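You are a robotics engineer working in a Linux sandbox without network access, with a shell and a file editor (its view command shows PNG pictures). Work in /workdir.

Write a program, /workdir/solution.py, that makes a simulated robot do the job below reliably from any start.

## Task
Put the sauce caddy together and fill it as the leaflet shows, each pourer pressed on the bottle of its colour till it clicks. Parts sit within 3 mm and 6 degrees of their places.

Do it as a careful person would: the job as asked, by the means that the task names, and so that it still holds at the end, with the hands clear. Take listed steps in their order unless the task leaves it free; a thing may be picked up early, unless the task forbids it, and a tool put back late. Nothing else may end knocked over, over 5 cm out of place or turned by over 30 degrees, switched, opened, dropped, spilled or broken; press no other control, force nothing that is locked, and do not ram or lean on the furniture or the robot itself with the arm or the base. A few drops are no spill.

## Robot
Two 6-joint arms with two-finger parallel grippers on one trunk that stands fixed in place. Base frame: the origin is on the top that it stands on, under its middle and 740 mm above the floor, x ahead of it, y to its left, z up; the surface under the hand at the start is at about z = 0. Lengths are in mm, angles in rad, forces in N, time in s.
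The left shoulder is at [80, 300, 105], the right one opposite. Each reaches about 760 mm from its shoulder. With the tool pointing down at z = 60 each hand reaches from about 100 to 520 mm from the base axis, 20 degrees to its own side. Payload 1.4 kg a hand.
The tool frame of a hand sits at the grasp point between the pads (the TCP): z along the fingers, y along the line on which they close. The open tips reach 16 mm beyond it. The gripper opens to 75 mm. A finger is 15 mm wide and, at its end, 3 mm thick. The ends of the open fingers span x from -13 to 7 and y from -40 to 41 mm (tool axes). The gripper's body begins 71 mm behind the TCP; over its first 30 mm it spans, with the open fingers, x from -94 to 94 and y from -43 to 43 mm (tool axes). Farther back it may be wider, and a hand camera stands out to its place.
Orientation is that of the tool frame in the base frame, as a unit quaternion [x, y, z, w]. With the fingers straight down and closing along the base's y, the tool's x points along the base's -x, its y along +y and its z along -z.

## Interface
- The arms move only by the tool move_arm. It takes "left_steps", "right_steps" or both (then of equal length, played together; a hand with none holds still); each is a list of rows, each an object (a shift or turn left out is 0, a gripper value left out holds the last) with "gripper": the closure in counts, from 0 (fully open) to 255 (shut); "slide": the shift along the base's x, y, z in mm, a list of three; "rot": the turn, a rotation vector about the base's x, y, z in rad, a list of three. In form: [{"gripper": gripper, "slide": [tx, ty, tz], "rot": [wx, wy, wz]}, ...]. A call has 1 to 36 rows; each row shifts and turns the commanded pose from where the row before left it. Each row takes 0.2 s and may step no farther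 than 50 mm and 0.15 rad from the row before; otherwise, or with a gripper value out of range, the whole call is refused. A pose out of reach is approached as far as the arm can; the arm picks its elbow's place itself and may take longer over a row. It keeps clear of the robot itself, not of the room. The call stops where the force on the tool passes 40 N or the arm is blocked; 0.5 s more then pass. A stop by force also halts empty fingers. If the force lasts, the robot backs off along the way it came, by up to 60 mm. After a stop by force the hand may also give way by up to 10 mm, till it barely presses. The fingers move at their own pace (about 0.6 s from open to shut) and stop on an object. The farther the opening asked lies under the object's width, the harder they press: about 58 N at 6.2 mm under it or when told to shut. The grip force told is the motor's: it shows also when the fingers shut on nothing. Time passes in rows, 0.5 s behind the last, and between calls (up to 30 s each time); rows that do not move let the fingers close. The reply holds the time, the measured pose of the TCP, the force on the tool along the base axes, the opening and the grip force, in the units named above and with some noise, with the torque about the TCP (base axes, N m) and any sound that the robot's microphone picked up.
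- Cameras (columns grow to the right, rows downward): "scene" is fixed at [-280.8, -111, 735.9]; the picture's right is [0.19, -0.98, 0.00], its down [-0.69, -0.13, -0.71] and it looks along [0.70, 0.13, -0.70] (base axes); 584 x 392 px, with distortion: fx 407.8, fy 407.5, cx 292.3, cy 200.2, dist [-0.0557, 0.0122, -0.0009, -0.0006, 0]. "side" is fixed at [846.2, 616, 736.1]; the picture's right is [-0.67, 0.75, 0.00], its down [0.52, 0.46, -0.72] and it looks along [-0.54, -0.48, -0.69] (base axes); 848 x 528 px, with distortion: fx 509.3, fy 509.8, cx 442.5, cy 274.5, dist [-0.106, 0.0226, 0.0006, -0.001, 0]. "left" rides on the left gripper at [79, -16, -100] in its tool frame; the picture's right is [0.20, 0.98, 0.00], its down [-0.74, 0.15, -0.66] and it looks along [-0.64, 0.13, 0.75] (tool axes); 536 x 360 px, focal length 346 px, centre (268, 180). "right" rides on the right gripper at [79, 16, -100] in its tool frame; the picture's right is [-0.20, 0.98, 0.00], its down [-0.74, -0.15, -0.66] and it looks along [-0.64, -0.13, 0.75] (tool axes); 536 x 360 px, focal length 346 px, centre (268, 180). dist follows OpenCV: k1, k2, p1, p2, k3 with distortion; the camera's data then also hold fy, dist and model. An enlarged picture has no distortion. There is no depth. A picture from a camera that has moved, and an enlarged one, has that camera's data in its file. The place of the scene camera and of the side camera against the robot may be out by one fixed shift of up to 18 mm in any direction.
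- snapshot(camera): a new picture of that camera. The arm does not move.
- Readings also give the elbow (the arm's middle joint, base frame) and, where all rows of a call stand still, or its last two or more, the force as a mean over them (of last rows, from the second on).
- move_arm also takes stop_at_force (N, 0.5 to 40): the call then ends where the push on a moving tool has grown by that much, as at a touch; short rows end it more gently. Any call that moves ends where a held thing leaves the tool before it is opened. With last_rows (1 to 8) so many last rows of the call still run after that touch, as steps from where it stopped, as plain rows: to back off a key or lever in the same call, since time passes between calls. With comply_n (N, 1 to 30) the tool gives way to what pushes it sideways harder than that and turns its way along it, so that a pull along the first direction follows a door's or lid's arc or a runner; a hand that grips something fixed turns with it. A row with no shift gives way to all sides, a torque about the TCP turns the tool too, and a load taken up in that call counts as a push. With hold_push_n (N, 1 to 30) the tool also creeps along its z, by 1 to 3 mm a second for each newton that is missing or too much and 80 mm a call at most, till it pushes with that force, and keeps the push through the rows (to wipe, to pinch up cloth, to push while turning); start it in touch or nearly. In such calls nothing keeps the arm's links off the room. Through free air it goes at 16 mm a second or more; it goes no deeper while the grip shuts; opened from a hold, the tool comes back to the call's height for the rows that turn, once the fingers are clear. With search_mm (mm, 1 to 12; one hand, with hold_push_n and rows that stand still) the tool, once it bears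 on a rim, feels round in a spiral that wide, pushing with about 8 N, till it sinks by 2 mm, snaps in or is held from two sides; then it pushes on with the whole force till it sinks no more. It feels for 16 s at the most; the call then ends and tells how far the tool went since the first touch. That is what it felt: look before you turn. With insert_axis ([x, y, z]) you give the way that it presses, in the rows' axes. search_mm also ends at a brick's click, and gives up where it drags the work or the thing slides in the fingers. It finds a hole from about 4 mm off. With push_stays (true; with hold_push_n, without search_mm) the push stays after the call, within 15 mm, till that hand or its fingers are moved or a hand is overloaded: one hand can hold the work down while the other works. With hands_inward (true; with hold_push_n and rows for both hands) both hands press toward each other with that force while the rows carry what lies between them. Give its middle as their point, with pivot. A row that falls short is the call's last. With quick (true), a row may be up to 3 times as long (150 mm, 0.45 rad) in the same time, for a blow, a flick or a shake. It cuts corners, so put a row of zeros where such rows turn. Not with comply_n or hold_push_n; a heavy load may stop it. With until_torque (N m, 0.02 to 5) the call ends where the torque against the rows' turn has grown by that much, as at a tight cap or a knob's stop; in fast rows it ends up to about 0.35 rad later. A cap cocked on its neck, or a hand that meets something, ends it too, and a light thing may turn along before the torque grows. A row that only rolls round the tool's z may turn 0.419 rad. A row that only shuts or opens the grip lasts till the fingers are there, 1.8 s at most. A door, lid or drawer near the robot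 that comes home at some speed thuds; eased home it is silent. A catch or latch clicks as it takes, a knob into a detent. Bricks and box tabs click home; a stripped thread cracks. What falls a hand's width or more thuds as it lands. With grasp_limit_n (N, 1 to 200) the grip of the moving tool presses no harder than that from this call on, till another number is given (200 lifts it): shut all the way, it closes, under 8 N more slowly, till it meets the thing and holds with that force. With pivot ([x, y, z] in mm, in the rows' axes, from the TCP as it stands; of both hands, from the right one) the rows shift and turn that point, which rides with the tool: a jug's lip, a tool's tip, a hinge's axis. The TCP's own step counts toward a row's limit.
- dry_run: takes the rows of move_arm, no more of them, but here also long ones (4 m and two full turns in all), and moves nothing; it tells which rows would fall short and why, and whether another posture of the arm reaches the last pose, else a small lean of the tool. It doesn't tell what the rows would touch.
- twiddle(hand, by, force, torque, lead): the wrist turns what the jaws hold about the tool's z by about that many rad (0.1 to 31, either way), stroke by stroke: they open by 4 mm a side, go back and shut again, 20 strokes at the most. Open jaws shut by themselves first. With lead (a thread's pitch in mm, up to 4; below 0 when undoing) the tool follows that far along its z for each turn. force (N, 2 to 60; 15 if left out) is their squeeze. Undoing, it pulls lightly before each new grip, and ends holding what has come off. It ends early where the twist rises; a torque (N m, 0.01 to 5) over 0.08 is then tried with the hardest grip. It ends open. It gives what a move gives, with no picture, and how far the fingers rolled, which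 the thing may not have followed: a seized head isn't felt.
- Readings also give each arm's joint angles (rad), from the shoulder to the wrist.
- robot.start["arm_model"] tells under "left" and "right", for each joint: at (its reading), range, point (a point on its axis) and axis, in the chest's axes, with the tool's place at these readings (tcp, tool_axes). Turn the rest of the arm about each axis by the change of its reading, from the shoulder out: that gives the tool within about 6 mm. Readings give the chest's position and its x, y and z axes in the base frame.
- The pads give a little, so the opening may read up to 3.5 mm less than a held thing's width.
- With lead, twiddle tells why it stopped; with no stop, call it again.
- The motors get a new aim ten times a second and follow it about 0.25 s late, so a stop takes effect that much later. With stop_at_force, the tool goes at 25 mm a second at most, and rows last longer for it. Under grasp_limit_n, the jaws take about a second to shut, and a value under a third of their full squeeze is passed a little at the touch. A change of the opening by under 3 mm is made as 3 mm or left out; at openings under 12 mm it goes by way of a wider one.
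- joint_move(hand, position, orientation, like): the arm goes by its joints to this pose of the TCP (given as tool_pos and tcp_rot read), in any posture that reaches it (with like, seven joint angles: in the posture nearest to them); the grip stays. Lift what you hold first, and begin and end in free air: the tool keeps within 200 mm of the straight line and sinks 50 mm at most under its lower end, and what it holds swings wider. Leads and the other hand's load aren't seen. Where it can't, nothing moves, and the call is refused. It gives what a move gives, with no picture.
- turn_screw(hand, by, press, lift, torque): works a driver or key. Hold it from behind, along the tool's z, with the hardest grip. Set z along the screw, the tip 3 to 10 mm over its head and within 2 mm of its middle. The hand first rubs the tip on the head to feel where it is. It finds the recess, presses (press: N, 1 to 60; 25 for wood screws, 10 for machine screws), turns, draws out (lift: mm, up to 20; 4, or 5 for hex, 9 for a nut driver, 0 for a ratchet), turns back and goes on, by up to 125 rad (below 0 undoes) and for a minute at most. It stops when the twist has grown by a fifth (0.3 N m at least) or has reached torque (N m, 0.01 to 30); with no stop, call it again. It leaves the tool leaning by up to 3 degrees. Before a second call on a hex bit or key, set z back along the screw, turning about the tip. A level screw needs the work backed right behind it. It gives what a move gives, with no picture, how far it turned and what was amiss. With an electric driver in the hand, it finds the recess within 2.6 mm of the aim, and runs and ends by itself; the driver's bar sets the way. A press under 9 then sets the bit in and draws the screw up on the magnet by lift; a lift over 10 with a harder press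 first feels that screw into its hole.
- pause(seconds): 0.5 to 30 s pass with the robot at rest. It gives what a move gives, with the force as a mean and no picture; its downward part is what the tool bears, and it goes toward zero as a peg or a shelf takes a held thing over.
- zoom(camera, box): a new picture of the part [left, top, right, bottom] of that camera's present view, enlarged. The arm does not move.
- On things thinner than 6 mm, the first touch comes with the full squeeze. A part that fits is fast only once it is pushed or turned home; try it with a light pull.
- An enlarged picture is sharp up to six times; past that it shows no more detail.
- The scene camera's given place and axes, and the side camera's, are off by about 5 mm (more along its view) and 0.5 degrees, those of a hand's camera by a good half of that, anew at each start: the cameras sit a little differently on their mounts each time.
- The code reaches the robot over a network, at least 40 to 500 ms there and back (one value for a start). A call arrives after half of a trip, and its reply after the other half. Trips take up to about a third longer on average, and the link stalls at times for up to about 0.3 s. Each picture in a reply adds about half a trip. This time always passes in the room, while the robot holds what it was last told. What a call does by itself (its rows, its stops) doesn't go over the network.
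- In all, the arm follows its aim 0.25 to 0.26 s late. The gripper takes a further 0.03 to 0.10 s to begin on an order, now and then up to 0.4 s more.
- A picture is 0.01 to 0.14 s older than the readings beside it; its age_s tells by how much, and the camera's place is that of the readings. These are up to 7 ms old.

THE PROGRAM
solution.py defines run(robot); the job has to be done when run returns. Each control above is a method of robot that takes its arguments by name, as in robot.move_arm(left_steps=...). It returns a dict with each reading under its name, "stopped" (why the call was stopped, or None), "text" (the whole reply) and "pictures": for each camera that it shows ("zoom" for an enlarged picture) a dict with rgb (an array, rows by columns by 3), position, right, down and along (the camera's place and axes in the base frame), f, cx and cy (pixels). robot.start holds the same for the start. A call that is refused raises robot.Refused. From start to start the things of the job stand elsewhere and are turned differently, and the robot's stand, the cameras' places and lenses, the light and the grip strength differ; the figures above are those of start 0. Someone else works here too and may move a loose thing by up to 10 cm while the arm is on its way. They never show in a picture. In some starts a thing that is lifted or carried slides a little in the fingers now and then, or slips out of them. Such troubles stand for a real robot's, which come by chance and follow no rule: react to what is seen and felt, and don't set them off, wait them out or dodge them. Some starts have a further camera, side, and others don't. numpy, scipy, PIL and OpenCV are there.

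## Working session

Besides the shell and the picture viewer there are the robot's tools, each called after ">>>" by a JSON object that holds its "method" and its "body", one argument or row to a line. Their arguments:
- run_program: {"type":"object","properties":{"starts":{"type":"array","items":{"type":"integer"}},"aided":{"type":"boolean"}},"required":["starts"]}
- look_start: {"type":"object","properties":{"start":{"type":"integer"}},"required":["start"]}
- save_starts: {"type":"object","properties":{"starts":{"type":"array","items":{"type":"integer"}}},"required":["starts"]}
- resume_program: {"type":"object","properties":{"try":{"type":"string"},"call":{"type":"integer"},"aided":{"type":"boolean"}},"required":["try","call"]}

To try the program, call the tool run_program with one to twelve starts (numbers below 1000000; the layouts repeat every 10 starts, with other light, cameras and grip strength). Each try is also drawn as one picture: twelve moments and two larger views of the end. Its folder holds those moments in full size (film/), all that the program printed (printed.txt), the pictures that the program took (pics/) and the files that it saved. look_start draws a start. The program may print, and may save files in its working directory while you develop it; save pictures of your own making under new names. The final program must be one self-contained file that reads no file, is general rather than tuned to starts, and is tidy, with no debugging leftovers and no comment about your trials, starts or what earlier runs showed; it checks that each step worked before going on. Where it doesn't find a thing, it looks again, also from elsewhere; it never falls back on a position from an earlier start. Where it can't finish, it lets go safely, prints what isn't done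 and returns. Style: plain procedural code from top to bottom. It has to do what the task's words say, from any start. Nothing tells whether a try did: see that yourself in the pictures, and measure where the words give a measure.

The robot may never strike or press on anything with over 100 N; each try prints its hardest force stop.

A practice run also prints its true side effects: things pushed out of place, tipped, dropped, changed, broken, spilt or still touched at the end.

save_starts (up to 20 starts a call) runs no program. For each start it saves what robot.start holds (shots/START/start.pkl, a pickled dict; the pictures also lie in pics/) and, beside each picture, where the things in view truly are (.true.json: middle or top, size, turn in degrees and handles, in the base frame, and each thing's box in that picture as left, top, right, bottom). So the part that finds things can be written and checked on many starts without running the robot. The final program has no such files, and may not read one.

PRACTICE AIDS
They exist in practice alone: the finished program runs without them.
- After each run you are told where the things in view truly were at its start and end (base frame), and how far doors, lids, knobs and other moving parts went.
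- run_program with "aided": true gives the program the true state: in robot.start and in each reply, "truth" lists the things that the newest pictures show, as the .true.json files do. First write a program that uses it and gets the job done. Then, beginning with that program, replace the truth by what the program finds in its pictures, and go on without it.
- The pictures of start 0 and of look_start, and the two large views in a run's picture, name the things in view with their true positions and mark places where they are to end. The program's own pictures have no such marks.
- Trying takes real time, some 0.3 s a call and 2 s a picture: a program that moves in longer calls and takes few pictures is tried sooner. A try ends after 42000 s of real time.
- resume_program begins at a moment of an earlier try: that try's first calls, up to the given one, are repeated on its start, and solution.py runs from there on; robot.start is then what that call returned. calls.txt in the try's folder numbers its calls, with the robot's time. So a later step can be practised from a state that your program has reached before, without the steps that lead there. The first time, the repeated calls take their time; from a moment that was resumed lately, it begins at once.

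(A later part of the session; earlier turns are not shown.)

```bash
cd /workdir && cat src/f_motion.py src/g_survey.py
```

```text
# ------------------------------------------------------------------ moving

def note_angles(hand, q):
    arm = arms[hand]
    swung = q[0] - arm["q"][0]
    arm.update(posture_of(hand, q, np.sign(swung) if abs(swung) > 0.01 else arm["sides"][0], arm["push"]))


def note(reply):
    """Take in the readings of a reply."""
    rig["reply"] = reply
    for hand in SIDE:
        read = tool_at(hand, np.delete(reply[hand + "_joint angles"], 2))
        read[:3, 3] = reply[hand + "_tool_pos"]
        force = np.array(reply.get(hand + "_mean force", reply[hand + "_force"]))
        arms[hand].update(read=read, opening=reply[hand + "_width"], force=force, push=force[2] * (force[2] > 5))
        note_angles(hand, angles_for(hand, read)[0])


def send(hand, poses, **options):
    """Command the tool through poses, as it reads them. False if it was stopped on the way."""
    arm = arms[hand]
    for first in range(0, len(poses), 36):
        part = np.array(poses[first:first + 36])
        steps = between(np.concatenate([[arm["aim"]], part[:-1]]), part)
        rows = [{"slide": step[:3].tolist(), "rot": step[3:].tolist()} for step in steps]
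        reply = rig["robot"].move_arm(**{hand + "_steps": rows}, **options)
        note(reply)
        if reply["stopped"] or any("out of reach" in key for key in reply):
            arm.update(aim=arm["read"], trim=np.zeros(6))
            return False
        arm["aim"] = part[-1]
    return True


def set_opening(hand, opening, **options):
    counts = int(np.clip(round(255 * (1 - opening / 75)), 0, 255))
    note(rig["robot"].move_arm(**{hand + "_steps": [{"gripper": counts}]}, **options))


def slide_to(hand, T, pace=10.0, **options):
    """Move the tool straight to where it truly is at T, by pace mm a row."""
    arm = arms[hand]
    goal = tool_at(hand, reading_for(hand, angles_for(hand, inv(base_of(hand)) @ T)[0], arm["push"]))
    goal = shift(*goal[:3, 3]) @ from_step(arm["trim"]) @ shift(*-goal[:3, 3]) @ goal
    step = between(arm["aim"], goal)
    count = int(max(length(step[:3]), 200 * length(step[3:])) / pace) + 1
    return send(hand, glide(arm["aim"], goal, count + 1)[1:], **options)


def settle(hand, T, tolerance, points=None, tries=5):
    """Trim the command until the given points of the tool frame are within tolerance of where T puts them."""
    points = np.zeros((1, 3)) if points is None else points
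    for attempt in range(tries + 1):
        off = length((apply(pose_of(hand), points) - apply(T, points)) * (1, 1, 0.6)).max()
        if off < tolerance or attempt == tries:
            return off
        arms[hand]["trim"] = np.clip(arms[hand]["trim"] + 0.6 * between(pose_of(hand), T), -sigmas(6, 2), sigmas(6, 2))
        slide_to(hand, T)


def obstacles(hand, ignore=(), other_angles=None):
    """Every solid that an arm has to keep clear of."""
    other = OTHER[hand]
    bulk = np.array([[-44, 0, -95, 66], [-22, 0, -35, 62], [80, 0, -108, 40]], float)
    centres, radii = arm_balls(other, true_angles(other, arms[other]) if other_angles is None else other_angles, bulk)
    solids = [cylinder(r, -r, r, shift(*centre)) for centre, r in zip(centres, radii)]
    names = [name for name in rests_on if name not in ignore and name not in carried_by(hand)]
    return solids + STAND + rig["unknown"] + solids_of(names)


def tool_cover(hand):
    """The balls that cover a hand and what it carries."""
    back = inv(pose_of(hand))
    loads = [apply(back @ pose_of(name), MODELS[name]["skin"]) for name in carried_by(hand)]
    return np.vstack([hand_balls(hand, arms[hand]["opening"])] + [np.c_[load, np.ones(len(load))] for load in loads])


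def room(hand, angles, tool_balls, solids, enough=45.0):
    """For each posture, the least gap between the arm and the table, the solids or itself."""
    centres, radii = arm_balls(hand, angles, tool_balls)
    upper, links = len(LINK_BALLS[0]), sum(map(len, LINK_BALLS))
    own = length(centres[:, :upper, None] - centres[:, None, links::3]) - radii[:upper, None] - radii[links::3]
    points, sizes = centres[:, upper - 2:].reshape(-1, 3), np.tile(radii[upper - 2:], len(angles))
    gaps = points[:, 2] - sizes
    gaps = np.minimum(gaps + 6 * ((gaps > 2) & (sizes < 3.5)), enough)  # fingertips may come close to the table
    low, high = points.min(0), points.max(0)
    for solid in solids:
        middle, extent = solid[0][:3, 3], abs(solid[0][:3, :3]) @ solid[1] + enough
        if (middle - extent < high + 46).all() and (middle + extent > low - 46).all():
            near = np.flatnonzero(points[:, 2] - sizes < middle[2] + extent[2])
            near = near[(abs(points[near, :2] - middle[:2]) < extent[:2] + sizes[near, None]).all(1)]
            gaps[near] = np.minimum(gaps[near], distance(points[near], solid) - sizes[near])
    return np.minimum(gaps.reshape(len(angles), -1).min(1), own.min((1, 2)))


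def freedom(hand, angles):
    """How many degrees the nearest joint is from its end."""
    read = angles - belief[hand, "offset"]
    return np.degrees(np.minimum(read - LOWEST, HIGHEST - read).min(-1))


def solve(hand, T):
    """The true angles for a tool pose, and the margin that is left in degrees or mm of reach."""
    angles, reach = angles_for(hand, inv(base_of(hand)) @ T)
    return angles, np.minimum(freedom(hand, angles), reach)


def landmarks(hand, angles):
    """Coordinates in which the distance between two postures is about the way that the hand goes."""
    return np.concatenate([tool_at(hand, angles)[..., :3, 3], angles * (150, 100, 100, 100, 100, 80)], -1)


def waypoints(hand, start, goal, width):
    """Random postures round the way between two, mostly above it."""
    ends = tool_at(hand, np.array([start, goal]))
    share = np.clip(chance.uniform(-0.3, 1.3, 500), 0, 1)[:, None]
    poses = tool_at(hand, start + share * (goal - start))
    scale = chance.uniform(0.1, 1, (500, 1)) * width
    places = poses[:, :3, 3] + scale * (chance.normal(size=(500, 3)) * (70, 70, 50) + (0, 0, 80))
    outwards = np.cross(places - (60, 300 * SIDE[hand], 0), (0, 0, 1))
    turns = scale * (chance.normal(size=(500, 3)) * (0.1, 0.1, 0.6) + 0.25 * outwards / length(outwards)[:, None])
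    poses = from_step(np.c_[np.zeros((500, 3)), turns]) @ poses
    poses[:, :3, 3] = places
    exits = [shift(0, 0, up) @ ends @ shift(0, 0, -back) for up, back in grid((0, 20, 50, 90), (0, 30, 70))[1:]]
    angles, reach = angles_for(hand, np.concatenate(exits + [poses]))
    return angles[np.minimum(freedom(hand, angles), reach) > 3]


def plan_path(hand, goal, gap):
    """Corners of a way to a posture that keeps a gap to everything and a load upright, or None."""
    start, cover, solids = true_angles(hand, arms[hand]), tool_cover(hand), obstacles(hand)
    ends = np.array([start, goal])
    end_gaps, end_marks = room(hand, ends, cover, solids), landmarks(hand, ends)
    grips = [belief[name] for name in rests_on if rests_on[name] == hand]
    most_lean = [max(0.4, lean(tool_at(hand, ends) @ grip).max() + 0.1) for grip in grips]

    def allowed(angles):
        away = cdist(landmarks(hand, angles), end_marks)
        good = room(hand, angles, cover, solids) >= np.minimum(gap, (end_gaps - 0.5 + 0.12 * away).min(1))
        for grip, most in zip(grips, most_lean):
            good &= lean(tool_at(hand, angles) @ grip) < most
        return good

    def passable(a, b):
        count = int(length(landmarks(hand, a) - landmarks(hand, b)) / 10) + 3
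        way = np.linspace(a, b, count)
        return allowed(way[1::4]).all() and allowed(way).all()

    if passable(start, goal):
        return [start, goal]
    for width in (1.0, 1.5, 2.0):
        nodes = waypoints(hand, start, goal, width)[:220]
        nodes = np.vstack([ends, nodes[allowed(nodes)]])
        marks = landmarks(hand, nodes)
        cost, cleared = cdist(marks, marks) ** 1.15 + 120, set()
        for _ in range(300):
            total, before = dijkstra(cost, indices=1, return_predecessors=True)
            if np.isinf(total[0]):
                break
            route = [0]
            while route[-1] != 1:
                route.append(before[route[-1]])
            for a, b in zip(route, route[1:]):
                if (a, b) not in cleared and not passable(nodes[a], nodes[b]):
                    cost[a, b] = cost[b, a] = np.inf
                    break
                cleared.add((a, b))
            else:
                return list(nodes[route])
    return None


def travel(hand, goal):
    """Take an arm to a posture by a free way. False if there is none or the arm was stopped."""
    arm = arms[hand]
    corners = plan_path(hand, goal, 16) or plan_path(hand, goal, 8)
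    if corners is None:
        return False
    corners = [angles_for(hand, arm["aim"])[0]] + [reading_for(hand, corner) for corner in corners[1:]]
    pace, poses = (28 if carried_by(hand) else 42), []
    for a, b in zip(corners, corners[1:]):
        steps = between(*np.stack([tool_at(hand, np.linspace(a, b, 21))[k:k + 20] for k in (0, 1)]))
        cruise = 20 * max(length(steps[:, :3]).max(), 340 * length(steps[:, 3:]).max()) / pace
        rows = np.arange(int(cruise) + 3)
        speeds = np.minimum(1, np.minimum((rows + 1) / 2, (len(rows) - rows) / 2.5 - 0.1))
        poses += list(tool_at(hand, a + (np.cumsum(speeds) / speeds.sum())[:, None] * (b - a)))
    arm["trim"] = np.zeros(6)
    return send(hand, poses)


def park(hand):
    if length(true_angles(hand, arms[hand]) - PARKED[hand]) > 0.15 and not travel(hand, PARKED[hand]):
        raise RuntimeError(f"the {hand} arm found no way back")


def view_of(hand, points, near, far, gap, earlier=()):
    """Move a hand to where its camera best sees the points, unlike in earlier views, and take a picture."""
    park(OTHER[hand])
    count = 600
    targets = points[chance.integers(len(points), size=count)]
    offset = targets - (60, 300 * SIDE[hand], 0)
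    azimuth = np.arctan2(offset[:, 1], offset[:, 0]) + chance.uniform(-1.1, 1.1, count)
    cameras = pointing(azimuth, chance.uniform(-0.2, 0.6, count)) @ rot(X, chance.normal(0, 0.15, count)) @ rig["eyes"][hand]
    rays = np.c_[chance.uniform(-0.3, 0.3, count), chance.uniform(-0.35, 0, count), np.ones(count)]
    rays *= chance.uniform(near, far, (count, 1)) / length(rays)[:, None]
    cameras[:, :3, 3] = targets - (cameras[:, :3, :3] @ rays[..., None])[..., 0]
    angles, margin = solve(hand, cameras @ inv(rig["eyes"][hand]))
    angles = angles[margin > 6][:100]
    if len(angles):
        angles = angles[room(hand, angles, tool_cover(hand), obstacles(hand)) > gap][:30]
    scores = []
    for option in angles:
        picture = planned_picture(hand, rig["shots"][hand])
        picture["arms"][hand].update(posture_of(hand, reading_for(hand, option), 0))
        novelty = min([length(option - view["arms"][hand]["q"]) for view in earlier if view["camera"] == hand] + [1])
        scores.append(in_sight(picture, points).mean() * (0.3 + novelty) / (1 + 0.08 * length(option - arms[hand]["q"])))
    for k in np.argsort(scores)[::-1][:3]:
        if scores[k] > 0 and travel(hand, angles[k]):
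            return take_picture(hand)
    return None


# ------------------------------------------------------------------ finding everything

SMALL = BOTTLES + POURERS + POTS[::-1]
TILES = grid((40, 330, 620), (-170, 240), [30])


def begin(robot):
    for record in (rig, arms, belief, rests_on):
        record.clear()
    shots = robot.start["pictures"]
    rig.update(robot=robot, shots=shots, fixed=[camera for camera in ("scene", "side") if camera in shots],
               eyes={camera: given_pose(shot) for camera, shot in shots.items()},
               casts={camera: np.median(tones(shot["rgb"])[..., :2], (0, 1)) for camera, shot in shots.items()},
               unknown=[box((-300, -600, 0), (900, 700, 100))])
    for hand in SIDE:
        q = np.delete(robot.start[hand + "_joint angles"], 2)
        arms[hand] = dict(posture_of(hand, q, 0), push=0.0, trim=np.zeros(6), **{"seen at": q})
    note(robot.start)
    for hand in SIDE:
        arms[hand]["aim"] = arms[hand]["read"]
        rig["eyes"][hand] = inv(arms[hand]["read"]) @ rig["eyes"][hand]
    doubt_the_rig()


def draw_back(hand):
    """Leave the first pose up and towards the shoulder, where nothing can stand, and park."""
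    tool = pose_of(hand)
    inwards = (60, 300 * SIDE[hand]) - tool[:2, 3]
    slide_to(hand, shift(*inwards * (1 - 210 / length(inwards)), 150 - tool[2, 3]) @ tool, 35)
    park(hand)


def overviews():
    pictures = [take_picture(camera, np.array([350.0, 0, 0]), 3000) for camera in rig["fixed"]]
    return [picture for picture in pictures if picture]


def tiles():
    pictures = [take_picture(camera, middle, 190) for camera in rig["fixed"] for middle in TILES]
    return [picture for picture in pictures if picture]


def forget(name):
    for gone in carried_by(name) + [name]:
        rests_on.pop(gone, None)


def further_view(hand, pictures):
    """A hand's picture of the part of the table that the pictures show least of."""
    spots = TABLE[::23] + (0, 0, 20)
    reach = length(spots[:, :2] - (60, 300 * SIDE[hand]))
    spots = spots[(reach < 620) & (abs(spots[:, 1] - 50) < 370) & (spots[:, 0] > -100)]
    spots = spots[np.min([distance(spots, solid) for solid in STAND + solids_of(rests_on)], 0) > 20]
    looks = sum(in_sight(picture, spots) * (1.0 if picture["camera"] in SIDE else 0.4) for picture in pictures)
    return view_of(hand, spots[looks <= np.percentile(looks, 25)], 280, 480, 25, pictures)


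def find_all(names, pictures, views):
    """Search for the things; while one is missing, look from somewhere else. Gives those not found."""
    missing = list(names)
    for attempt in range(views + 1):
        for name in list(missing):
            if search(name, pictures):
                missing.remove(name)
            else:
                forget(name)
        if not missing or attempt == views:
            return missing
        for hand in SIDE:
            pictures += filter(None, [further_view(hand, pictures)])


def calibrate(pictures):
    """Learn the errors of both arms from views of the caddy; gives those views."""
    views = []
    for hand in SIDE:
        for count in range(9):
            rim = apply(pose_of("caddy"), MODELS["caddy"]["edges"][0][::4])
            picture = view_of(hand, rim, *((330, 480) if count < 2 else (220, 430)), 35 if count < 2 else 20, views)
            if picture:
                views.append(picture)
                observe("caddy", picture)
    return views


def survey():
    """Find every thing and calibrate the arms and cameras on them."""
    for hand in SIDE:
        draw_back(hand)
    pictures = overviews()
    if not find_leaflet(pictures) and not find_leaflet(tiles() + [take_picture(hand) for hand in SIDE]):
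        raise RuntimeError("not found: leaflet")
    missing = find_all(["caddy", "holder"], pictures, 3)
    if missing:
        raise RuntimeError("not found: " + ", ".join(missing))
    pictures = close_ups(["caddy"]) + close_ups(["holder"] + BOARDS)
    pictures += calibrate(pictures)
    if label_side(pictures) < 0:
        put("caddy", None, pose_of("caddy") @ rot(Z, np.pi), on_table(1, 0.3))
    park("right")
    pictures += tiles()
    for hand in ("right", "right", "left", "left"):
        pictures += filter(None, [further_view(hand, pictures)])
    missing = find_all(SMALL, pictures, 4)
    if missing:
        raise RuntimeError("not found: " + ", ".join(missing))
    rig["unknown"] = []
```

```bash
cd /workdir && cat src/h_plan.py
```

```text
# ------------------------------------------------------------------ choosing grasps and places

SPARE_TO_TAKE, SPARE_TO_LET_GO = 22, 8
OUT_OF_THE_WAY = shift(-2000, 0, 0)
DETOUR = 2.5  # what it costs to handle a thing once more


def loose_things():
    return [name for name in SMALL if name in rests_on and rests_on[name] is None]


def backed_off(name, tools, way=45):
    """Where the tool comes from to take a thing, and goes to after letting go."""
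    return shift(0, 0, way) @ tools if "profile" in MODELS[name] else tools @ shift(0, 0, -way)


def clear_height(name, carrier):
    """How far a thing has to rise to be free of what it rests on."""
    return {None: 0, "holder": 12, "caddy": 40}.get(carrier, 11)


def strain(tools, margin, gap):
    """What it costs to work near the ends of the joints, near other things, or with a leaning tool."""
    cost = (5 / np.maximum(margin, 0.1)) ** 2 + (3 / np.maximum(gap, 0.1)) ** 2 + (4 - 4 * lean(tools) / np.pi) ** 2
    return np.where((margin > 1.5) & (gap > 1), cost, np.inf)


def grade(hand, ways, opening, solids):
    """The cost of each way; the last axis before the poses runs along a way."""
    angles, margin = solve(hand, ways)
    margin = margin.min(-1)
    gap, reached = np.zeros(margin.shape), margin > 1.5
    if reached.any():
        gaps = room(hand, angles[reached].reshape(-1, 6), hand_balls(hand, opening), solids, 15)
        gap[reached] = gaps.reshape(reached.sum(), -1).min(1)
    return strain(ways[..., 0, :, :], margin, gap)


def ways_at(name, carrier, pose, grips):
    """For each like-looking turn of a thing and each grip: the tool at it, backed off, and with it lifted free."""
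    tools = pose @ MODELS[name]["turns"][:, None] @ grips
    return np.stack([tools, backed_off(name, tools), shift(0, 0, clear_height(name, carrier) + 10) @ tools], -3)


def grade_at(hand, name, carrier, pose, spare, ignore, grips=None):
    """The cost of each turn and grip with which a hand may take or leave a thing at a pose."""
    model = MODELS[name]
    ways = ways_at(name, carrier, pose, model["grasps"] if grips is None else grips)
    solids = obstacles(hand, [name, *carried_by(name), *ignore], PARKED[OTHER[hand]])
    return grade(hand, ways, min(75, model["grip"] + spare), solids), ways


def spare_on(carrier):
    return SPARE_TO_TAKE if carrier in (None, "holder") else SPARE_TO_LET_GO + 2


def best_transfer(name, carrier, place, ignore=(), hands=SIDE):
    """The cheapest way for one hand to bring a thing to a place on a carrier: cost, hand, both ways and the grasp."""
    best = (np.inf, None, None, None, None)
    for hand in hands:
        taking, take_ways = grade_at(hand, name, rests_on[name], pose_of(name), spare_on(rests_on[name]), ignore)
        usable = np.flatnonzero(taking.min(0) < best[0])
        if not len(usable):
            continue
        grasps = MODELS[name]["grasps"][usable]
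        leaving, leave_ways = grade_at(hand, name, carrier, pose_of(carrier) @ place, SPARE_TO_LET_GO, ignore, grasps)
        totals = taking[:, usable].min(0) + leaving.min(0)
        k = totals.argmin()
        if totals[k] < best[0]:
            take, leave = take_ways[taking[:, usable[k]].argmin(), usable[k]], leave_ways[leaving[:, k].argmin(), k]
            best = (totals[k], hand, take, leave, grasps[k])
    return best


def blockers(hand, ways, opening, names):
    """Those of the things that the hand comes too near to on its ways."""
    angles = solve(hand, ways)[0].reshape(-1, 6)
    balls = hand_balls(hand, opening)
    centres, radii = arm_balls(hand, angles, balls)
    points, sizes = centres.reshape(-1, 3), np.tile(radii, len(angles))
    return [name for name in names if min((distance(points, solid) - sizes).min() for solid in solids_of([name])) < 6]


def free_spots(name, count, keep_out=()):
    """Places in the middle of the table with room round them, and away from the given points."""
    spots = np.c_[chance.uniform(130, 470, 3000), chance.uniform(-240, 260, 3000), np.full(3000, 15)]
    solids = STAND + solids_of([other for other in rests_on if other != name and rests_on[other] not in SIDE])
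    gaps = np.min([distance(spots, solid) for solid in solids], 0)
    if len(keep_out):
        gaps = np.minimum(gaps, cdist(spots[:, :2], keep_out[:, :2]).min(1) - 10)
    spots = spots[np.argsort(-np.minimum(gaps, 70), kind="stable")[:min(count, (gaps > 40).sum())]]
    return shift(spots[:, 0], spots[:, 1], 0)


def best_stopover(name, keep_out=()):
    """The place on the table that a thing is best brought to on its way to the caddy: cost and pose."""
    carrier, place = PLACES[name]
    spots = free_spots(name, 40, keep_out)
    if not len(spots):
        return np.inf, None
    legs = []
    for on, pose, spare in ((rests_on[name], pose_of(name), spare_on(rests_on[name])),
                            (carrier, final_pose(name), SPARE_TO_LET_GO)):
        legs.append([grade_at(hand, name, on, pose, spare, ())[0].min(0) for hand in SIDE])
    there = np.array([[grade_at(hand, name, None, spot, SPARE_TO_TAKE, (), MODELS[name]["grasps"])[0].min(0)
                       for hand in SIDE] for spot in spots[:14]])
    costs = (there + legs[0]).min((1, 2)) + np.minimum((there + legs[1]).min((1, 2)), 20)
    return costs.min(), spots[costs.argmin()]


def final_pose(name):
    """Where a part is to end, as the caddy now stands."""
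    carrier, place = PLACES[name]
    return (final_pose(carrier) if carrier in PLACES else pose_of(carrier)) @ place


def swept(name, goal):
    """Poses of a thing that slides to a goal, and the points that it passes."""
    poses = glide(pose_of(name), goal, 9)
    parts = [name] + carried_by(name)
    skin = np.vstack([apply(inv(pose_of(name)) @ pose_of(part), MODELS[part]["skin"]) for part in parts])
    return poses, apply(poses, skin).reshape(-1, 3)


def best_drag(name, goal):
    """The cheapest way to slide a thing to a goal: cost, hand, grasp, and the loose things that are in the way."""
    poses, points = swept(name, goal)
    parts, loose, model = [name] + carried_by(name), loose_things(), MODELS[name]
    fixed = STAND + solids_of([other for other in rests_on if other not in parts + loose])
    gaps = np.min([distance(points, solid) for solid in fixed], 0).reshape(len(poses), -1).min(1)
    best = (np.inf, None, None, [])
    if gaps[1:].min() < min(15, gaps[0] - 1):
        return best
    under = [other for other in loose if distance(points, cylinder(22, 0, 200, pose_of(other))).min() < 14]
    tools = poses[::2] @ model["grasps"][:, None]
    ways = np.concatenate([tools, backed_off(name, tools[:, [0, -1]])], 1)
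    opening = model["grip"] + SPARE_TO_TAKE
    for hand in SIDE:
        costs = grade(hand, ways, opening, obstacles(hand, parts + loose, PARKED[OTHER[hand]]))
        costs += grade(hand, ways[:, [0, -2]], opening, solids_of(carried_by(name))) / 2
        for k in np.argsort(costs)[:6]:
            if costs[k] < best[0]:
                others = sorted({*under, *blockers(hand, ways[k], opening, loose)})
                if costs[k] + DETOUR * len(others) < best[0]:
                    best = (costs[k] + DETOUR * len(others), hand, model["grasps"][k], others)
    return best


@contextmanager
def supposing(poses):
    """Think things over as if some stood at other poses."""
    kept = dict(belief), dict(rests_on)
    belief.update(poses)
    try:
        yield
    finally:
        belief.update(kept[0])
        rests_on.update(kept[1])


def rehearse(caddy_pose, holder_pose, limit=np.inf):
    """What the whole job would cost with the caddy and the holder at these poses."""
    with supposing({"caddy": caddy_pose}):
        total = 0.0 if np.allclose(holder_pose, pose_of("holder")) else best_drag("holder", holder_pose)[0]
        belief["holder"] = holder_pose
        for name, (carrier, place) in PLACES.items():
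            if total > limit:
                break
            cost = best_transfer(name, carrier, place, loose_things())[0]
            if name not in BOARDS and cost > DETOUR:
                leaving = [grade_at(hand, name, carrier, final_pose(name), SPARE_TO_LET_GO, loose_things())[0] for hand in SIDE]
                cost = min(cost, np.min(leaving) + DETOUR + 1)
            total += cost
            rests_on[name], belief[name] = carrier, place
    return total


def reach_costs(caddy_poses):
    """A quick estimate of rehearse for many poses of the caddy: it only minds the joints and the caddy's own parts."""
    back, built, total = inv(pose_of("caddy")), list(MODELS["caddy"]["solids"]), 0
    for name in PLACES:
        model, place, options = MODELS[name], back @ final_pose(name), []
        ways = ways_at(name, PLACES[name][0], place, model["grasps"])[::2 if "profile" in model else 1]
        for hand in SIDE:
            taking = grade_at(hand, name, rests_on[name], pose_of(name), SPARE_TO_TAKE, loose_things() + ["caddy"])[0].min(0)
            taking = taking if name in BOARDS else np.minimum(taking, DETOUR + 1)
            balls = hand_balls(hand, model["grip"] + SPARE_TO_LET_GO)
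            points = apply(ways[:, :, 0], balls[:, :3])
            gaps = np.min([distance(points.reshape(-1, 3), solid) for solid in built], 0).reshape(points.shape[:-1])
            gaps = (np.minimum(gaps, points[..., 2]) - balls[:, 3]).min(-1)
            fit = (gaps > 1) & (taking < np.inf)
            margin = solve(hand, caddy_poses[:, None, None] @ ways[fit][:, ::2])[1].min(-1)
            costs = strain(ways[fit][:, 0], margin, gaps[fit]) + np.broadcast_to(taking, fit.shape)[fit]
            options.append(costs.min(1, initial=np.inf))
        total = total + np.minimum(*options)
        built += [(place @ frame, half, is_round) for frame, half, is_round in model["solids"]]
    return total


def far_from(pose, home):
    step = between(home, pose)
    return length(step[:2]) > 38 or abs(step[5]) > 0.4


def choose_holder_pose():
    """The pose of the holder, its own if that will do, at which every board in it can be taken."""
    def taking(pose):
        with supposing({"holder": pose}):
            return 3 * sum(min(grade_at(hand, board, "holder", pose_of(board), SPARE_TO_TAKE, loose_things())[0].min()
                               for hand in SIDE) for board in carried_by("holder"))

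    here = pose_of("holder")
    with supposing({"caddy": OUT_OF_THE_WAY}):
        best = (taking(here) - DETOUR, here)
        for dx, dy, turn in grid((-20, -35, -55, -75, -95), (0, 15, -15, 40, -40), (0, 0.3, -0.3)):
            pose = shift(dx, dy, 0) @ here @ rot(Z, turn)
            cost = np.hypot(dx, dy) / 50 + abs(turn) + DETOUR * far_from(pose, here)
            for further in (taking, lambda pose: best_drag("holder", pose)[0]):
                cost += further(pose) if cost < best[0] else 0
            if cost < best[0]:
                best = (cost, pose)
    return best[1]


def choose_caddy_pose(holder_pose):
    """The pose of the caddy, its own if that will do, at which it is easiest to put together and fill."""
    here, count = pose_of("caddy"), 700
    offsets = chance.normal(size=(count, 2)) * 80 + np.clip(((320, 30) - here[:2, 3]) / 2, -70, 70)
    turns = np.clip(chance.normal(0, 1, count), -2.6, 2.6)
    poses = shift(offsets[:, 0], offsets[:, 1], 0) @ here @ rot(Z, turns)
    poses = poses[(poses[:, 0, 3] > 200) & (abs(poses[:, 1, 3] - 20) < max(240, abs(here[1, 3] - 20)))]
    steps = between(here, poses)
    efforts = length(steps[:, :2]) / 100 + abs(steps[:, 5])
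    spots = np.array([pose_of(name)[:3, 3] for name in loose_things()])
    passed = np.array([apply(inv(glide(here, pose, 7)), spots) for pose in poses])
    crowd = (length(np.maximum(abs(passed[..., :2]) - (93, 64), 0)).min(1) < 36).sum(1)
    with supposing({"holder": holder_pose}):
        estimates = reach_costs(poses) + efforts + DETOUR * crowd
    best, tried = (rehearse(here, holder_pose) - 2 * DETOUR, here), 0
    for k in np.argsort(estimates):
        if estimates[k] >= best[0] or tried == 6:
            break
        dragging = best_drag("caddy", poses[k])[0] + efforts[k]
        if dragging < np.inf:
            cost = dragging + rehearse(poses[k], holder_pose, best[0] - dragging)
            best, tried = min(best, (cost, poses[k]), key=lambda option: option[0]), tried + (best[0] < np.inf)
    return best[1]
```

```bash
cd /workdir && cat src/i_skills.py src/z_run.py src/dbg.py; cat lg.sh; cat dev/off.py; cat dev/t19.py
```

```text
# ------------------------------------------------------------------ handling things

class Setback(Exception):
    """Something did not go as planned; the robot has to look again before it goes on."""


def need(condition, trouble):
    if not condition:
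        raise Setback(trouble)


def held_by(hand):
    return next((name for name in rests_on if rests_on[name] == hand), None)


def leeway(name):
    """How a thing may have shifted unseen, given what it rests on."""
    carrier, is_round = rests_on[name], "profile" in MODELS[name]
    if carrier in SIDE:
        return sigmas((1, 0.1, 1), (0.1, 1.5, 0.1))
    if name in BOARDS:
        return sigmas((0.7, 0.2, 0.4), (0.5, 0.4, 0.2))
    if carrier in BOTTLES:
        return sigmas((0.2, 0.2, 1), (0.5, 0.5, 0))
    return on_table(1, 0 if is_round else 0.5)


def check(name, pictures):
    """Whether a thing is about where it is believed to be; None if the pictures can't tell."""
    for factor in (1, 5):
        doubt(name, factor * leeway(name))
        verdict = confirm(name, pictures)
        if verdict is not False:
            break
    return verdict


def look(hand, names, thorough=False):
    """Check things with a hand's camera, and with the fixed ones too if need be. Gives those that are not there."""
    pictures = [take_picture(hand)]
    if thorough:
        pictures += close_ups(names)
    missing = []
    for name in names:
        verdict = check(name, pictures)
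        if not verdict and not thorough:
            verdict = check(name, pictures + close_ups([name]))
        if verdict is False:
            missing.append(name)
    return missing


def take_hold(name, hand, grasp, squeeze):
    """Close a hand on a thing; the grasp is the tool's pose in the thing's frame."""
    carrier, width = rests_on[name], MODELS[name]["grip"]
    park(OTHER[hand])
    set_opening(hand, min(75, width + spare_on(carrier)))
    need(travel(hand, solve(hand, backed_off(name, pose_of(name) @ grasp))[0]), f"no way to the {name}")
    need(not look(hand, [other for other in (carrier, name) if other], name in BOARDS), f"the {name} is not where it was")
    slide_to(hand, backed_off(name, pose_of(name) @ grasp))
    need(slide_to(hand, pose_of(name) @ grasp, 5, stop_at_force=12), f"the hand met something by the {name}")
    settle(hand, pose_of(name) @ grasp, 0.6)
    set_opening(hand, 0, grasp_limit_n=squeeze)
    if not width - 5 < arms[hand]["opening"] < width + 3:
        let_go(name, hand)
        raise Setback(f"the fingers missed the {name}")


def let_go(name, hand):
    set_opening(hand, min(75, MODELS[name]["grip"] + spare_on(rests_on[name])))
    slide_to(hand, backed_off(name, pose_of(hand)), 8)


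def pick_up(name, hand, tool, grasp):
    """Take a thing with the tool at this pose, lift it free and see how it sits in the hand."""
    turn = inv(pose_of(name)) @ tool @ inv(grasp)
    height = clear_height(name, rests_on[name]) + 10
    take_hold(name, hand, turn @ grasp, 30 if name in BOTTLES + POTS else 200)
    off = to_step(grasp @ inv(pose_of(hand)) @ pose_of(name) @ turn) * (1, 0, 1, 0, 1, 0)
    put(name, hand, inv(grasp) @ from_step(off), sigmas((1, 0.6, 1), (0.4, 1, 0.4)))
    need(slide_to(hand, shift(0, 0, height) @ pose_of(hand), 6), f"the {name} did not come up")


def line_up(name, hand, carrier, tool_at_height, height, tolerance):
    """Hold a thing above its place, and correct until the cameras see it there."""
    names = [other for other in [name] + keys_of(carrier)[::-1] if other]
    ends = apply(belief[name], MODELS[name]["skin"][MODELS[name]["skin"][:, 2] == 0])
    for attempt in range(4):
        need(not look(hand, names, carrier is not None), f"the {name} or its place is not where it was")
        if attempt and settle(hand, tool_at_height(height), tolerance, ends, 0) < 1.5 * tolerance:
            return
        slide_to(hand, tool_at_height(height), 5)
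        settle(hand, tool_at_height(height), tolerance, ends)
        if carrier is None:
            return


def height_over(name, goal):
    return pose_of(name)[2, 3] - goal[2, 3]


def press_on(name, hand, tool_at_height):
    """Press a pourer onto its bottle. True if it clicked."""
    for depth in range(10, -14, -1):
        slide_to(hand, tool_at_height(depth), 2)
        say('press', depth, 'z %.1f' % (pose_of(name)[2, 3] - pose_of(PLACES[name][0])[2, 3]), 'read', arms[hand]['read'][:3, 3], 'F', arms[hand]['force'], rig['reply']['text'][-150:].replace('\n', ' ') if 'lick' in rig['reply']['text'] else '')
        if arms[hand]['force'][2] > 32 or 'lick' in rig['reply']['text']:
            break
    return True


def set_down(name, carrier, place):
    """Bring the thing in a hand to a place on a carrier, and let go of it there."""
    hand, model = rests_on[name], MODELS[name]
    costs, _ = grade_at(hand, name, carrier, pose_of(carrier) @ place, SPARE_TO_LET_GO, (), inv(belief[name])[None])
    need(costs.min() < np.inf, f"the {name} can't be set down as it is held")
    place = place @ model["turns"][costs.argmin()]
    clear = clear_height(name, carrier)

    def tool_at_height(height):
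        return shift(0, 0, height) @ pose_of(carrier) @ place @ inv(belief[name])

    outwards = np.zeros(3)
    if carrier and name not in BOARDS:
        outwards = pose_of("caddy")[:3, 1] * (8 if name not in POTS else -8)
    need(travel(hand, solve(hand, shift(*outwards) @ tool_at_height(clear + 14))[0]), f"no way for the {name}")
    for attempt in range(6):
        line_up(name, hand, carrier, tool_at_height, clear + 4, 0.4 if name in BOARDS else 0.6)
        if carrier in BOTTLES:
            if press_on(name, hand, tool_at_height):
                break
        else:
            slide_to(hand, tool_at_height(3), 5, stop_at_force=8)
            say('lowered', name, 'h %.1f' % height_over(name, pose_of(carrier) @ place), 'F', arms[hand]['force'])
            if height_over(name, pose_of(carrier) @ place) < 6:
                if name not in BOARDS:
                    settle(hand, tool_at_height(3), 0.5)
                slide_to(hand, tool_at_height(-1.5), 2, stop_at_force=6)
                say('seated', name, 'h %.1f' % height_over(name, pose_of(carrier) @ place), 'F', arms[hand]['force'], to_step(inv(pose_of(carrier) @ place) @ pose_of(name)) * [1, 1, 1, 57, 57, 57])
                break
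        slide_to(hand, tool_at_height(clear + 6), 5)
    else:
        raise Setback(f"the {name} does not go in")
    off = to_step(inv(pose_of(carrier) @ place) @ pose_of(name)) * (1, 1, 0, 0, 0, 0)
    put(name, carrier, place if name in BOARDS + POURERS else place @ from_step(off), np.zeros(6))
    doubt(name, leeway(name))
    let_go(name, hand)
    need(not look(hand, keys_of(name)[::-1], carrier is not None), f"the {name} did not stay")
    say('placed', name, to_step(inv(place) @ belief[name]) * [1, 1, 1, 57, 57, 57])


def transfer(name, carrier, place):
    cost, hand, take, _, grasp = best_transfer(name, carrier, place)
    need(cost < np.inf, f"the {name} is out of reach")
    say('plan', name, hand, 'cost %.1f tilt %.0f' % (cost, 180 - np.degrees(lean(grasp))), grasp[:3, 3])
    pick_up(name, hand, take[0], grasp)
    set_down(name, carrier, place)


def put_aside(name, keep_out=()):
    spot = best_stopover(name, keep_out)[1]
    need(spot is not None, f"no room for the {name}")
    transfer(name, None, spot)


def hand_points(hand, ways, opening):
    """The low points of an arm on its ways."""
    points = arm_balls(hand, solve(hand, ways)[0].reshape(-1, 6), hand_balls(hand, opening))[0].reshape(-1, 3)
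    return points[points[:, 2] < 150]


def drag(name, goal):
    """Slide the caddy or the holder over the table, after clearing its way."""
    cost, hand, grasp, others = best_drag(name, goal)
    need(cost < np.inf, f"the {name} can't be moved")
    poses, passed = swept(name, goal)
    for other in others:
        put_aside(other, np.vstack([passed, hand_points(hand, poses @ grasp, 30)]))
    take_hold(name, hand, grasp, 200)
    grip = inv(pose_of(name)) @ pose_of(hand)
    arrived = all(slide_to(hand, shift(0, 0, 1) @ pose @ grip, 8) for pose in glide(pose_of(name), goal, 7)[1:])
    put(name, None, upright(pose_of(hand) @ inv(grip)), on_table(1.5, 1.5))
    let_go(name, hand)
    need(not look(hand, [name], True) and arrived, f"the {name} did not follow")


# ------------------------------------------------------------------ the job

def misplacement(name):
    """How far a part is from its place, as a share of what is allowed."""
    carrier, place = PLACES[name]
    if rests_on.get(name) != carrier:
        return np.inf
    offs = to_step(inv(place @ MODELS[name]["turns"]) @ belief[name])
    off = offs[length(offs[:, 3:]).argmin()]
    return max(length(off[:3]) / 3, np.degrees(length(off[3:] if name in BOARDS else off[3:5])) / 6)


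def advance(name):
    """Take the next step that brings a part to its place."""
    carrier, place = PLACES[name]
    for hand in SIDE:
        held = held_by(hand)
        if held:
            return set_down(held, *PLACES[held]) if held == name else set_down(held, None, best_stopover(held)[1])
    cost = best_transfer(name, carrier, place)[0]
    if cost > DETOUR:
        free_cost, hand, take, leave, _ = best_transfer(name, carrier, place, loose_things())
        if free_cost + DETOUR < cost:
            ways, opening = np.stack([take, leave]), MODELS[name]["grip"] + SPARE_TO_TAKE
            others = blockers(hand, ways, opening, [other for other in loose_things() if other != name])
            if others and free_cost + DETOUR * len(others) < cost:
                return put_aside(others[0], hand_points(hand, ways, opening))
        if name not in BOARDS:
            relay_cost, spot = best_stopover(name)
            if relay_cost + DETOUR / 2 < cost:
                return transfer(name, None, spot)
    return transfer(name, carrier, place)


def recover():
    """Find out how things stand after a setback."""
    for hand in SIDE:
        held = held_by(hand)
        if held and arms[hand]["opening"] < MODELS[held]["grip"] - 5:
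            forget(held)
        tool = pose_of(hand)
        if tool[2, 3] < 170 and solve(hand, shift(0, 0, 50) @ tool)[1] > 1:
            slide_to(hand, shift(0, 0, 50) @ tool)
    pictures = tiles() + [take_picture(hand) for hand in SIDE]
    for name in [name for name in rests_on if rests_on[name] is None and name != "leaflet"]:
        if check(name, pictures) is False:
            forget(name)
    missing = find_all([name for name in ["caddy", "holder"] + SMALL if name not in rests_on], pictures, 3)
    if missing:
        raise RuntimeError("not found: " + ", ".join(missing))


def keep_trying(done, step):
    for _ in range(8):
        if done():
            return
        try:
            step()
        except Setback as trouble:
            say('SETBACK', trouble)
            recover()
    raise RuntimeError("gave up")


def slide_over(name, goal):
    keep_trying(lambda: length(between(pose_of(name), goal) * (1, 1, 0, 0, 0, 100)) < 12, lambda: drag(name, goal))


def run(robot):
    begin(robot)
    survey()
    holder_home = pose_of("holder")
    holder_pose = choose_holder_pose()
    slide_over("caddy", choose_caddy_pose(holder_pose))
    slide_over("holder", holder_pose)
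    for name in PLACES:
        keep_trying(lambda: misplacement(name) < 0.75, lambda: advance(name))
        if name == BOARDS[-1] and far_from(pose_of("holder"), holder_home):
            slide_over("holder", holder_home)
    for hand in SIDE:
        park(hand)




# ---- DEBUG HOOKS
import pickle, time, traceback, sys, os
cv2.setNumThreads(1)
np.set_printoptions(precision=1, suppress=True, linewidth=200)
_log = open('dbg.txt', 'w', buffering=1); _pics = []; _truth = {}
_T = {'red bottle': 'soy bottle', 'blue bottle': 'vinegar bottle', 'yellow bottle': 'oil bottle', 'holder': 'divider holder', 'first divider': 'divider', 'second divider': 'divider'}
def say(*a): print('%4.0f' % rig.get('reply', {}).get('time', 0), *a, file=_log)
def true_pose(name):
    c = [t for t in _truth.get('now', []) if t['name'] == _T.get(name, name)]
    if not c: return None
    P = pose_of(name); mid = apply(P, np.array([[0, 0, {'leaflet': 133, 'holder': 8.5, 'pepper shaker': 39}.get(name, MODELS[name].get('skin', np.zeros((1, 3)))[:, 2].max() / 2 + (1 if 'pourer' in name else 0))]]))[0]
    t = min(c, key=lambda t: length(np.array(t['centre']) - mid)); return t, mid - t['centre'], (np.degrees(heading(P)) - t['yaw'] + 180) % 360 - 180
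def report(names=None):
    for n in names or rests_on:
        r = true_pose(n)
        if r: say('   truth', n, 'err', r[1], '' if 'profile' in MODELS[n] else 'yaw %.1f' % r[2], 'tilt', r[0]['tilt'])
_take = take_picture
def take_picture(camera, point=None, radius=None):
    p = _take(camera, point, radius)
    if p:
        p['id'] = len(_pics); _pics.append(0)
        pickle.dump(dict(p, rgb=cv2.imencode('.jpg', p['rgb'][:, :, ::-1], [1, 97, cv2.IMWRITE_JPEG_SAMPLING_FACTOR, 0x111111])[1], state=(belief, covariance.astype('f4'), rests_on) if SAVE_STATE else None), open('p%03d.pkl' % p['id'], 'wb'))
    return p
SAVE_STATE = True; _calls = [0]
_fit = fit_outline; _last = {}
def fit_outline(name, picture, points, directions, spread):
    r = _fit(name, picture, points, directions, spread); e = seen_from(picture, name)
    miss = to_step(inv(e) @ r[0]); W = r[1] @ np.linalg.inv(np.eye(6) + spread @ r[1]); step = spread @ W @ miss
    _last.update(s=r[2], d=miss @ W @ miss, n=len(points), step=step * [1, 1, 1, 57.3, 57.3, 57.3], sig=np.sqrt(np.diag(spread))[:3], px=project(picture, apply(e @ from_step(step), points)), px0=project(picture, apply(e, points)))
    return r
_obs = observe; _marks = open('marks.pkl', 'wb')
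def observe(name, picture):
    r = _obs(name, picture)
    if r is not None:
        say('  obs', picture['id'], picture['camera'], name, 'OK' if r > FITS else 'NO', 'sup %.2f d2 %.0f n %d' % (_last['s'], _last['d'], _last['n']), 'step', _last['step'], 'sig', _last['sig'])
        pickle.dump((picture['id'], name, r > FITS, _last['px'].astype('f4'), _last['px0'].astype('f2')), _marks); _marks.flush()
    return r
_note = note
def note(reply):
    _note(reply); _calls[0] += 1
    if 'truth' in reply: _truth['now'] = reply['truth']
    if reply.get('stopped'): say('STOPPED', reply['stopped'])
    for k in reply:
        if 'sound' in k or 'reach' in k or 'heard' in k: say('KEY', k, reply[k])
def _wrap(n):
    f = globals()[n]
    def g(*a, **k):
        t = time.process_time(); say('>', n, *[x for x in a if isinstance(x, str)]); r = f(*a, **k)
        say('<', n, r if isinstance(r, (bool, float, str, np.floating)) or r is None else '', 'cpu %.1f' % (time.process_time() - t))
        if n in ('search', 'pick_up', 'set_down', 'line_up', 'drag') : report([x for x in a if isinstance(x, str) and x in rests_on][:2])
        if n == 'survey': pickle.dump((belief, covariance, rests_on, arms), open('survey.pkl', 'wb')); say('CALLS', _calls[0])
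        return r
    globals()[n] = g
for _n in 'find_leaflet search calibrate survey travel view_of pick_up set_down line_up drag put_aside press_on refind choose_caddy_pose choose_holder_pose recover'.split():
    if _n in globals(): _wrap(_n)
_run = run
def run(robot):
    _truth['now'] = robot.start.get('truth', [])
    pickle.dump({k: v for k, v in robot.start.items()}, open('start.pkl', 'wb'))
    try: _run(robot)
    except Exception: say(traceback.format_exc()); print(traceback.format_exc()[-90:])
    report(); say('cpu %.0f' % time.process_time())
    for h in SIDE: say(h, *['%s %s' % (e, np.degrees(belief[h, e]).round(2).tolist()) for e in JOINT_ERRORS], 'eye', to_step(belief[h, 'eye']) * [1, 1, 1, 57, 57, 57])
    for k in ('stand', 'scene', 'side'): say(k, to_step(belief[k]) * [1, 1, 1, 57, 57, 57])
    pickle.dump((belief, covariance, rests_on, rig['eyes']), open('end.pkl', 'wb'))
#!/bin/bash
# lg.sh run [pattern] : log after the survey, without observations
sed -n '/< survey/,$p' /workdir/runs/$1/dbg.txt | grep -vE "  obs |[<>] (travel|view_of|line_up)|< (pick_up|set_down)|^ *File|\^\^|offset" | grep -E "${2:-.}" | sed 's/  */ /g' | cut -c1-${W:-150}
# offline replay helpers
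import pickle,glob,re,cv2,numpy as np,lib
from lib import *
np.set_printoptions(precision=2,suppress=True,linewidth=200)
TN={'red bottle': 'soy bottle', 'blue bottle': 'vinegar bottle', 'yellow bottle': 'oil bottle', 'holder': 'divider holder', 'first divider': 'divider', 'second divider': 'divider'}
class R: pass
def pic(d,i):
    p=pickle.load(open(d+'/p%03d.pkl'%i,'rb')); p['rgb']=np.ascontiguousarray(cv2.imdecode(p['rgb'],1)[:,:,::-1]); return p
def load(run,i):
    d=glob.glob('/workdir/runs/'+run)[0]; r=R(); r.start=pickle.load(open(d+'/start.pkl','rb')); begin(r)
    p=pic(d,i); b,c,ro=p['state']; belief.clear(); belief.update(b); covariance[:]=c; rests_on.update(ro)
    for h in SIDE: arms[h].update(p['arms'][h])
    return d
def truth(s,name):
    for f in glob.glob('/workdir/shots/%d/pics/*.true.json'%(s%10))+glob.glob('/workdir/shots/%d/pics/*.true.json'%(s%10+10)):
        import json; j=json.load(open(f)); j=j if isinstance(j,list) else j.get('things',j)
        for t in j:
            if t['name']==TN.get(name,name): return np.array(t['centre'],float)
def survey_pics(run):
    d=glob.glob('/workdir/runs/'+run)[0]; t=open(d+'/dbg.txt').read()
    n=int(re.search(r'try (\d+) ',t[t.index('> search red bottle'):]).group(1)); f=int(re.search(r'obs (\d+) ',t[t.index('> calibrate'):]).group(1))
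    load(run,n); forget('red bottle'); return [pic(d,i) for i in range(f-2*len(rig['fixed']),n)]
def truth_all(s):
    import json; out=[]
    for f in glob.glob('/workdir/shots/%d/pics/*.true.json'%(s%10))+glob.glob('/workdir/shots/%d/pics/*.true.json'%(s%10+10)):
        j=json.load(open(f)); out+=j if isinstance(j,list) else j.get('things',j)
    return {t['name']:t for t in out}
def world(s):
    r=R(); r.start=pickle.load(open('/workdir/shots/%d/start.pkl'%s,'rb')); begin(r); rig['unknown']=[]; T=truth_all(s)
    for h in SIDE:
        for e in JOINT_ERRORS: belief[h,e]=np.zeros(6)
        arms[h].update(posture_of(h,PARKED[h],0))
    for n in ['leaflet','caddy','holder']+SMALL:
        t=T[TN.get(n,n)]; P=shift(*t['centre'][:2],0)@rot(Z,np.radians(t['yaw'])); put(n,None,P,on_table(1))
    for b,p in IN_HOLDER.items(): put(b,'holder',p,on_table(1))
def ps(P): return '(%.0f,%.0f,%.0f)'%(P[0,3],P[1,3],np.degrees(heading(P)))
from off import *
import sys,time,collections
def fresh(run):
    d=glob.glob('/workdir/runs/'+run)[0]; t=open(d+'/dbg.txt').read()
    n=int(re.search(r'(?:obs|try) (\d+) ',t[t.index('> search red bottle'):]).group(1)) ; f=int(re.search(r'obs (\d+) ',t[t.index('> calibrate'):]).group(1))
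    load(run,f); k=2*len(rig['fixed']); P=[pic(d,i) for i in range(f-k,f+18+6*len(rig['fixed'])+4) if glob.glob(d+'/p%03d.pkl'%i)]
    b=dict(belief); ro=dict(rests_on); doubt_the_rig()
    for n in ('caddy','holder'): put(n,None,b[n],on_table(20,5))
    for n,p in IN_HOLDER.items(): put(n,'holder',p,sigmas((2, 0.5, 0.2), (1, 0.1, 0.4)))
    return P,k
if __name__=='__main__':
  for run in sys.argv[1:]:
    P,k=fresh(run); t0=time.time(); s=int(run.split('start')[1]); print(run)
    for p in P[:k]: observe('caddy',p); observe('holder',p)
    S=[]
    for p in P[k:k+18]:
        l=visible_outline('caddy',p); sl=sensitivity(p,'caddy'); S.append(fit_outline('caddy',p,*l,sl@covariance@sl.T+FIT_FLOOR)[2] if l else 0)
    print(' first sup',np.array(S),'%.0fs'%(time.time()-t0))
    for names,sp in ((['caddy'],None),(['caddy','holder']+BOARDS,(2.5,1)),(['caddy','holder']+BOARDS,(1,.4))):
        rig['res']={}; adjust(names,P,sp); R_=rig['res']
        print(' caddy d2',[int(R_.get((p['id'],'caddy'),-1)) for p in P if p['camera'] in SIDE],'others n',sum(n!='caddy' for _,n in R_),np.percentile([v for (_,n),v in R_.items() if n!='caddy']+[0],(50,75,90)),'%.0fs'%(time.time()-t0))
    print(' err',[(pose_of(n)[:2,3]-truth(s,n)[:2]).round(1) for n in ('caddy','holder')])
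    for h in SIDE: print(' ',h,*['%s %s'%(e,np.degrees(belief[h,e]).round(2).tolist()) for e in list(JOINT_ERRORS)[:3]],(to_step(belief[h,'eye'])*[1,1,1,57,57,57]).round(1))
```

```bash
cd /workdir && cat dev/t18.py; ./lg.sh 013_start32 "seated|placed|lowered|SETBACK|STOPPED|plan" | cut -c1-170 | head -60
```

```text
from off import *
import os,sys,time
for run,name in (('013_start32','pepper shaker'),('013_start29','blue bottle')):
    n=len(glob.glob('/workdir/runs/'+run+'/p*.pkl'))-1; load(run,n); rig['unknown']=[]
    hand=rests_on[name]; carrier,place=PLACES[name]
    costs,ways=grade_at(hand,name,carrier,pose_of(carrier)@place,8,(),inv(belief[name])[None]); k=costs.argmin()
    T=shift(0,0,54)@ways[k,0,0]; q,m=solve(hand,T); q0=true_angles(hand,arms[hand])
    print(hand,costs.min(),q0,q,m,room(hand,np.array([q0,q]),tool_cover(hand),obstacles(hand)),pose_of(hand)[:3,3],T[:3,3])
    for g in (16,16,8,8): t=time.time(); print(plan_path(hand,q,g) is not None,'%.1f'%(time.time()-t),end=' ')
    nodes=waypoints(hand,q0,q,1.0); print(len(nodes),(room(hand,nodes,tool_cover(hand),obstacles(hand))>16).sum(),(lean(tool_at(hand,nodes)@belief[name])<.4).sum())
 106 plan first divider left cost 0.3 tilt 10 [-22. 0. 33.]
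 163 lowered first divider h 2.6 F [0.4 0.4 0.8]
 164 STOPPED stopped in row 3 (left hand): the force on the tool changed by as much as was asked; the commanded pose now lies on the row's line, as fa
 164 seated first divider h 1.5 F [-0.9 0. 0.2] [-0.4 -0.2 1.5 -0.2 0.2 0. ]
 167 placed first divider [-0.2 -0.3 -0.6 -0.7 -0. 0.1]
 167 plan second divider left cost 0.4 tilt 10 [-22. 0. 33.]
 213 lowered second divider h 4.1 F [-0.6 0.2 1.8]
 215 STOPPED stopped in row 3 (left hand): the force on the tool changed by as much as was asked; the commanded pose now lies on the row's line, as fa
 215 seated second divider h 1.6 F [ 1.2 -0.9 0.7] [-0.1 0.4 1.6 0. 0.2 0.3]
 217 placed second divider [-0.3 -0.1 -0.6 -0.5 -0.1 0. ]
 217 plan handle board left cost 0.6 tilt 20 [-37. 0. 95.]
 270 lowered handle board h 3.8 F [ 0.5 -0.4 0. ]
 272 seated handle board h 0.1 F [ 0.2 -0.2 4.1] [ 0.3 0.1 0.1 0.1 -0.1 -0. ]
 275 placed handle board [-0. 0.1 -0.1 0.1 0.1 -0.1]
 275 plan red bottle left cost 0.7 tilt 10 [ 0. 0. 64.]
 315 lowered red bottle h 4.0 F [-0.3 -0.1 -1.2]
 320 seated red bottle h -0.6 F [-1.2 1.5 0.1] [-0.4 -0.1 -0.6 -0.2 -0. 0. ]
 323 placed red bottle [0.8 1.1 0. 0. 0. 0. ]
 323 plan blue bottle left cost 0.7 tilt 0 [ 0. 0. 64.]
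 361 lowered blue bottle h 5.2 F [ 0.3 -0.7 -1. ]
 364 STOPPED stopped in row 3 (left hand): the force on the tool changed by as much as was asked; the commanded pose now lies on the row's line, as fa
 364 seated blue bottle h 0.8 F [-1.4 1.4 1. ] [ 0.1 -0. 0.8 0. -0. -0. ]
 367 placed blue bottle [ 2. 2.2 0. -0. -0. 0. ]
 367 plan blue bottle left cost 1.8 tilt 20 [ 0. 0. 64.]
 396 lowered blue bottle h 3.5 F [ 0.4 -2. 0. ]
 401 seated blue bottle h -0.1 F [-0.2 1.4 -0.8] [ 0.2 -0.7 -0.1 0.1 -0.1 0.1]
 404 placed blue bottle [-1. -1. 0.1 -0. 0. -0. ]
 404 plan yellow bottle left cost 1.1 tilt 10 [ 0. 0. 64.]
 467 lowered yellow bottle h 4.2 F [ 0.6 0.5 -0.6]
 470 STOPPED stopped in row 3 (left hand): the force on the tool changed by as much as was asked; the commanded pose now lies on the row's line, as fa
 470 seated yellow bottle h 0.6 F [-1.4 0.1 0.5] [-0.7 0.6 0.6 0.1 -0.1 0.1]
 472 placed yellow bottle [-1.3 0.4 -0. -0. -0. -0. ]
 472 plan red pourer left cost 0.8 tilt 20 [ 0. 0. 19.]
 533 placed red pourer [ 0.3 -0.2 3.2 0.3 0.4 -0. ]
 533 plan red pourer left cost 0.8 tilt 20 [ 0. 0. 19.]
 573 placed red pourer [ 0.3 -0.2 2.3 0.2 0.5 0. ]
 573 plan red pourer left cost 0.8 tilt 20 [ 0. 0. 19.]
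 613 placed red pourer [ 0.1 -0.1 1.5 -0. 0.3 -0. ]
 613 plan blue pourer left cost 0.7 tilt 10 [ 0. 0. 19.]
 690 placed blue pourer [-0. 0. -0. -0.4 -0.2 0. ]
 690 plan yellow pourer left cost 0.7 tilt 20 [ 0. 0. 19.]
 739 placed yellow pourer [ 0.1 -0.2 0.9 0.3 -0.2 -0. ]
 739 plan chilli pot left cost 0.7 tilt 10 [ 0. 0. 60.]
 776 lowered chilli pot h 4.3 F [-0.1 -0.6 0.2]
 779 STOPPED stopped in row 3 (left hand): the force on the tool changed by as much as was asked; the commanded pose now lies on the row's line, as fa
 779 seated chilli pot h 0.8 F [ 1.9 -1.1 0.4] [-0.2 0. 0.8 0. 0.1 -0.3]
 782 placed chilli pot [-0.3 0.8 0. -0. 0. 0. ]
 782 plan pepper shaker left cost 0.8 tilt 0 [ 0. 0. 60.]
 798 SETBACK no way for the pepper shaker
 821 SETBACK no way for the pepper shaker
 821 SETBACK no way for the pepper shaker
 821 SETBACK no way for the pepper shaker
 821 SETBACK no way for the pepper shaker
 821 SETBACK no way for the pepper shaker
 821 SETBACK no way for the pepper shaker
 821 SETBACK no way for the pepper shaker
```

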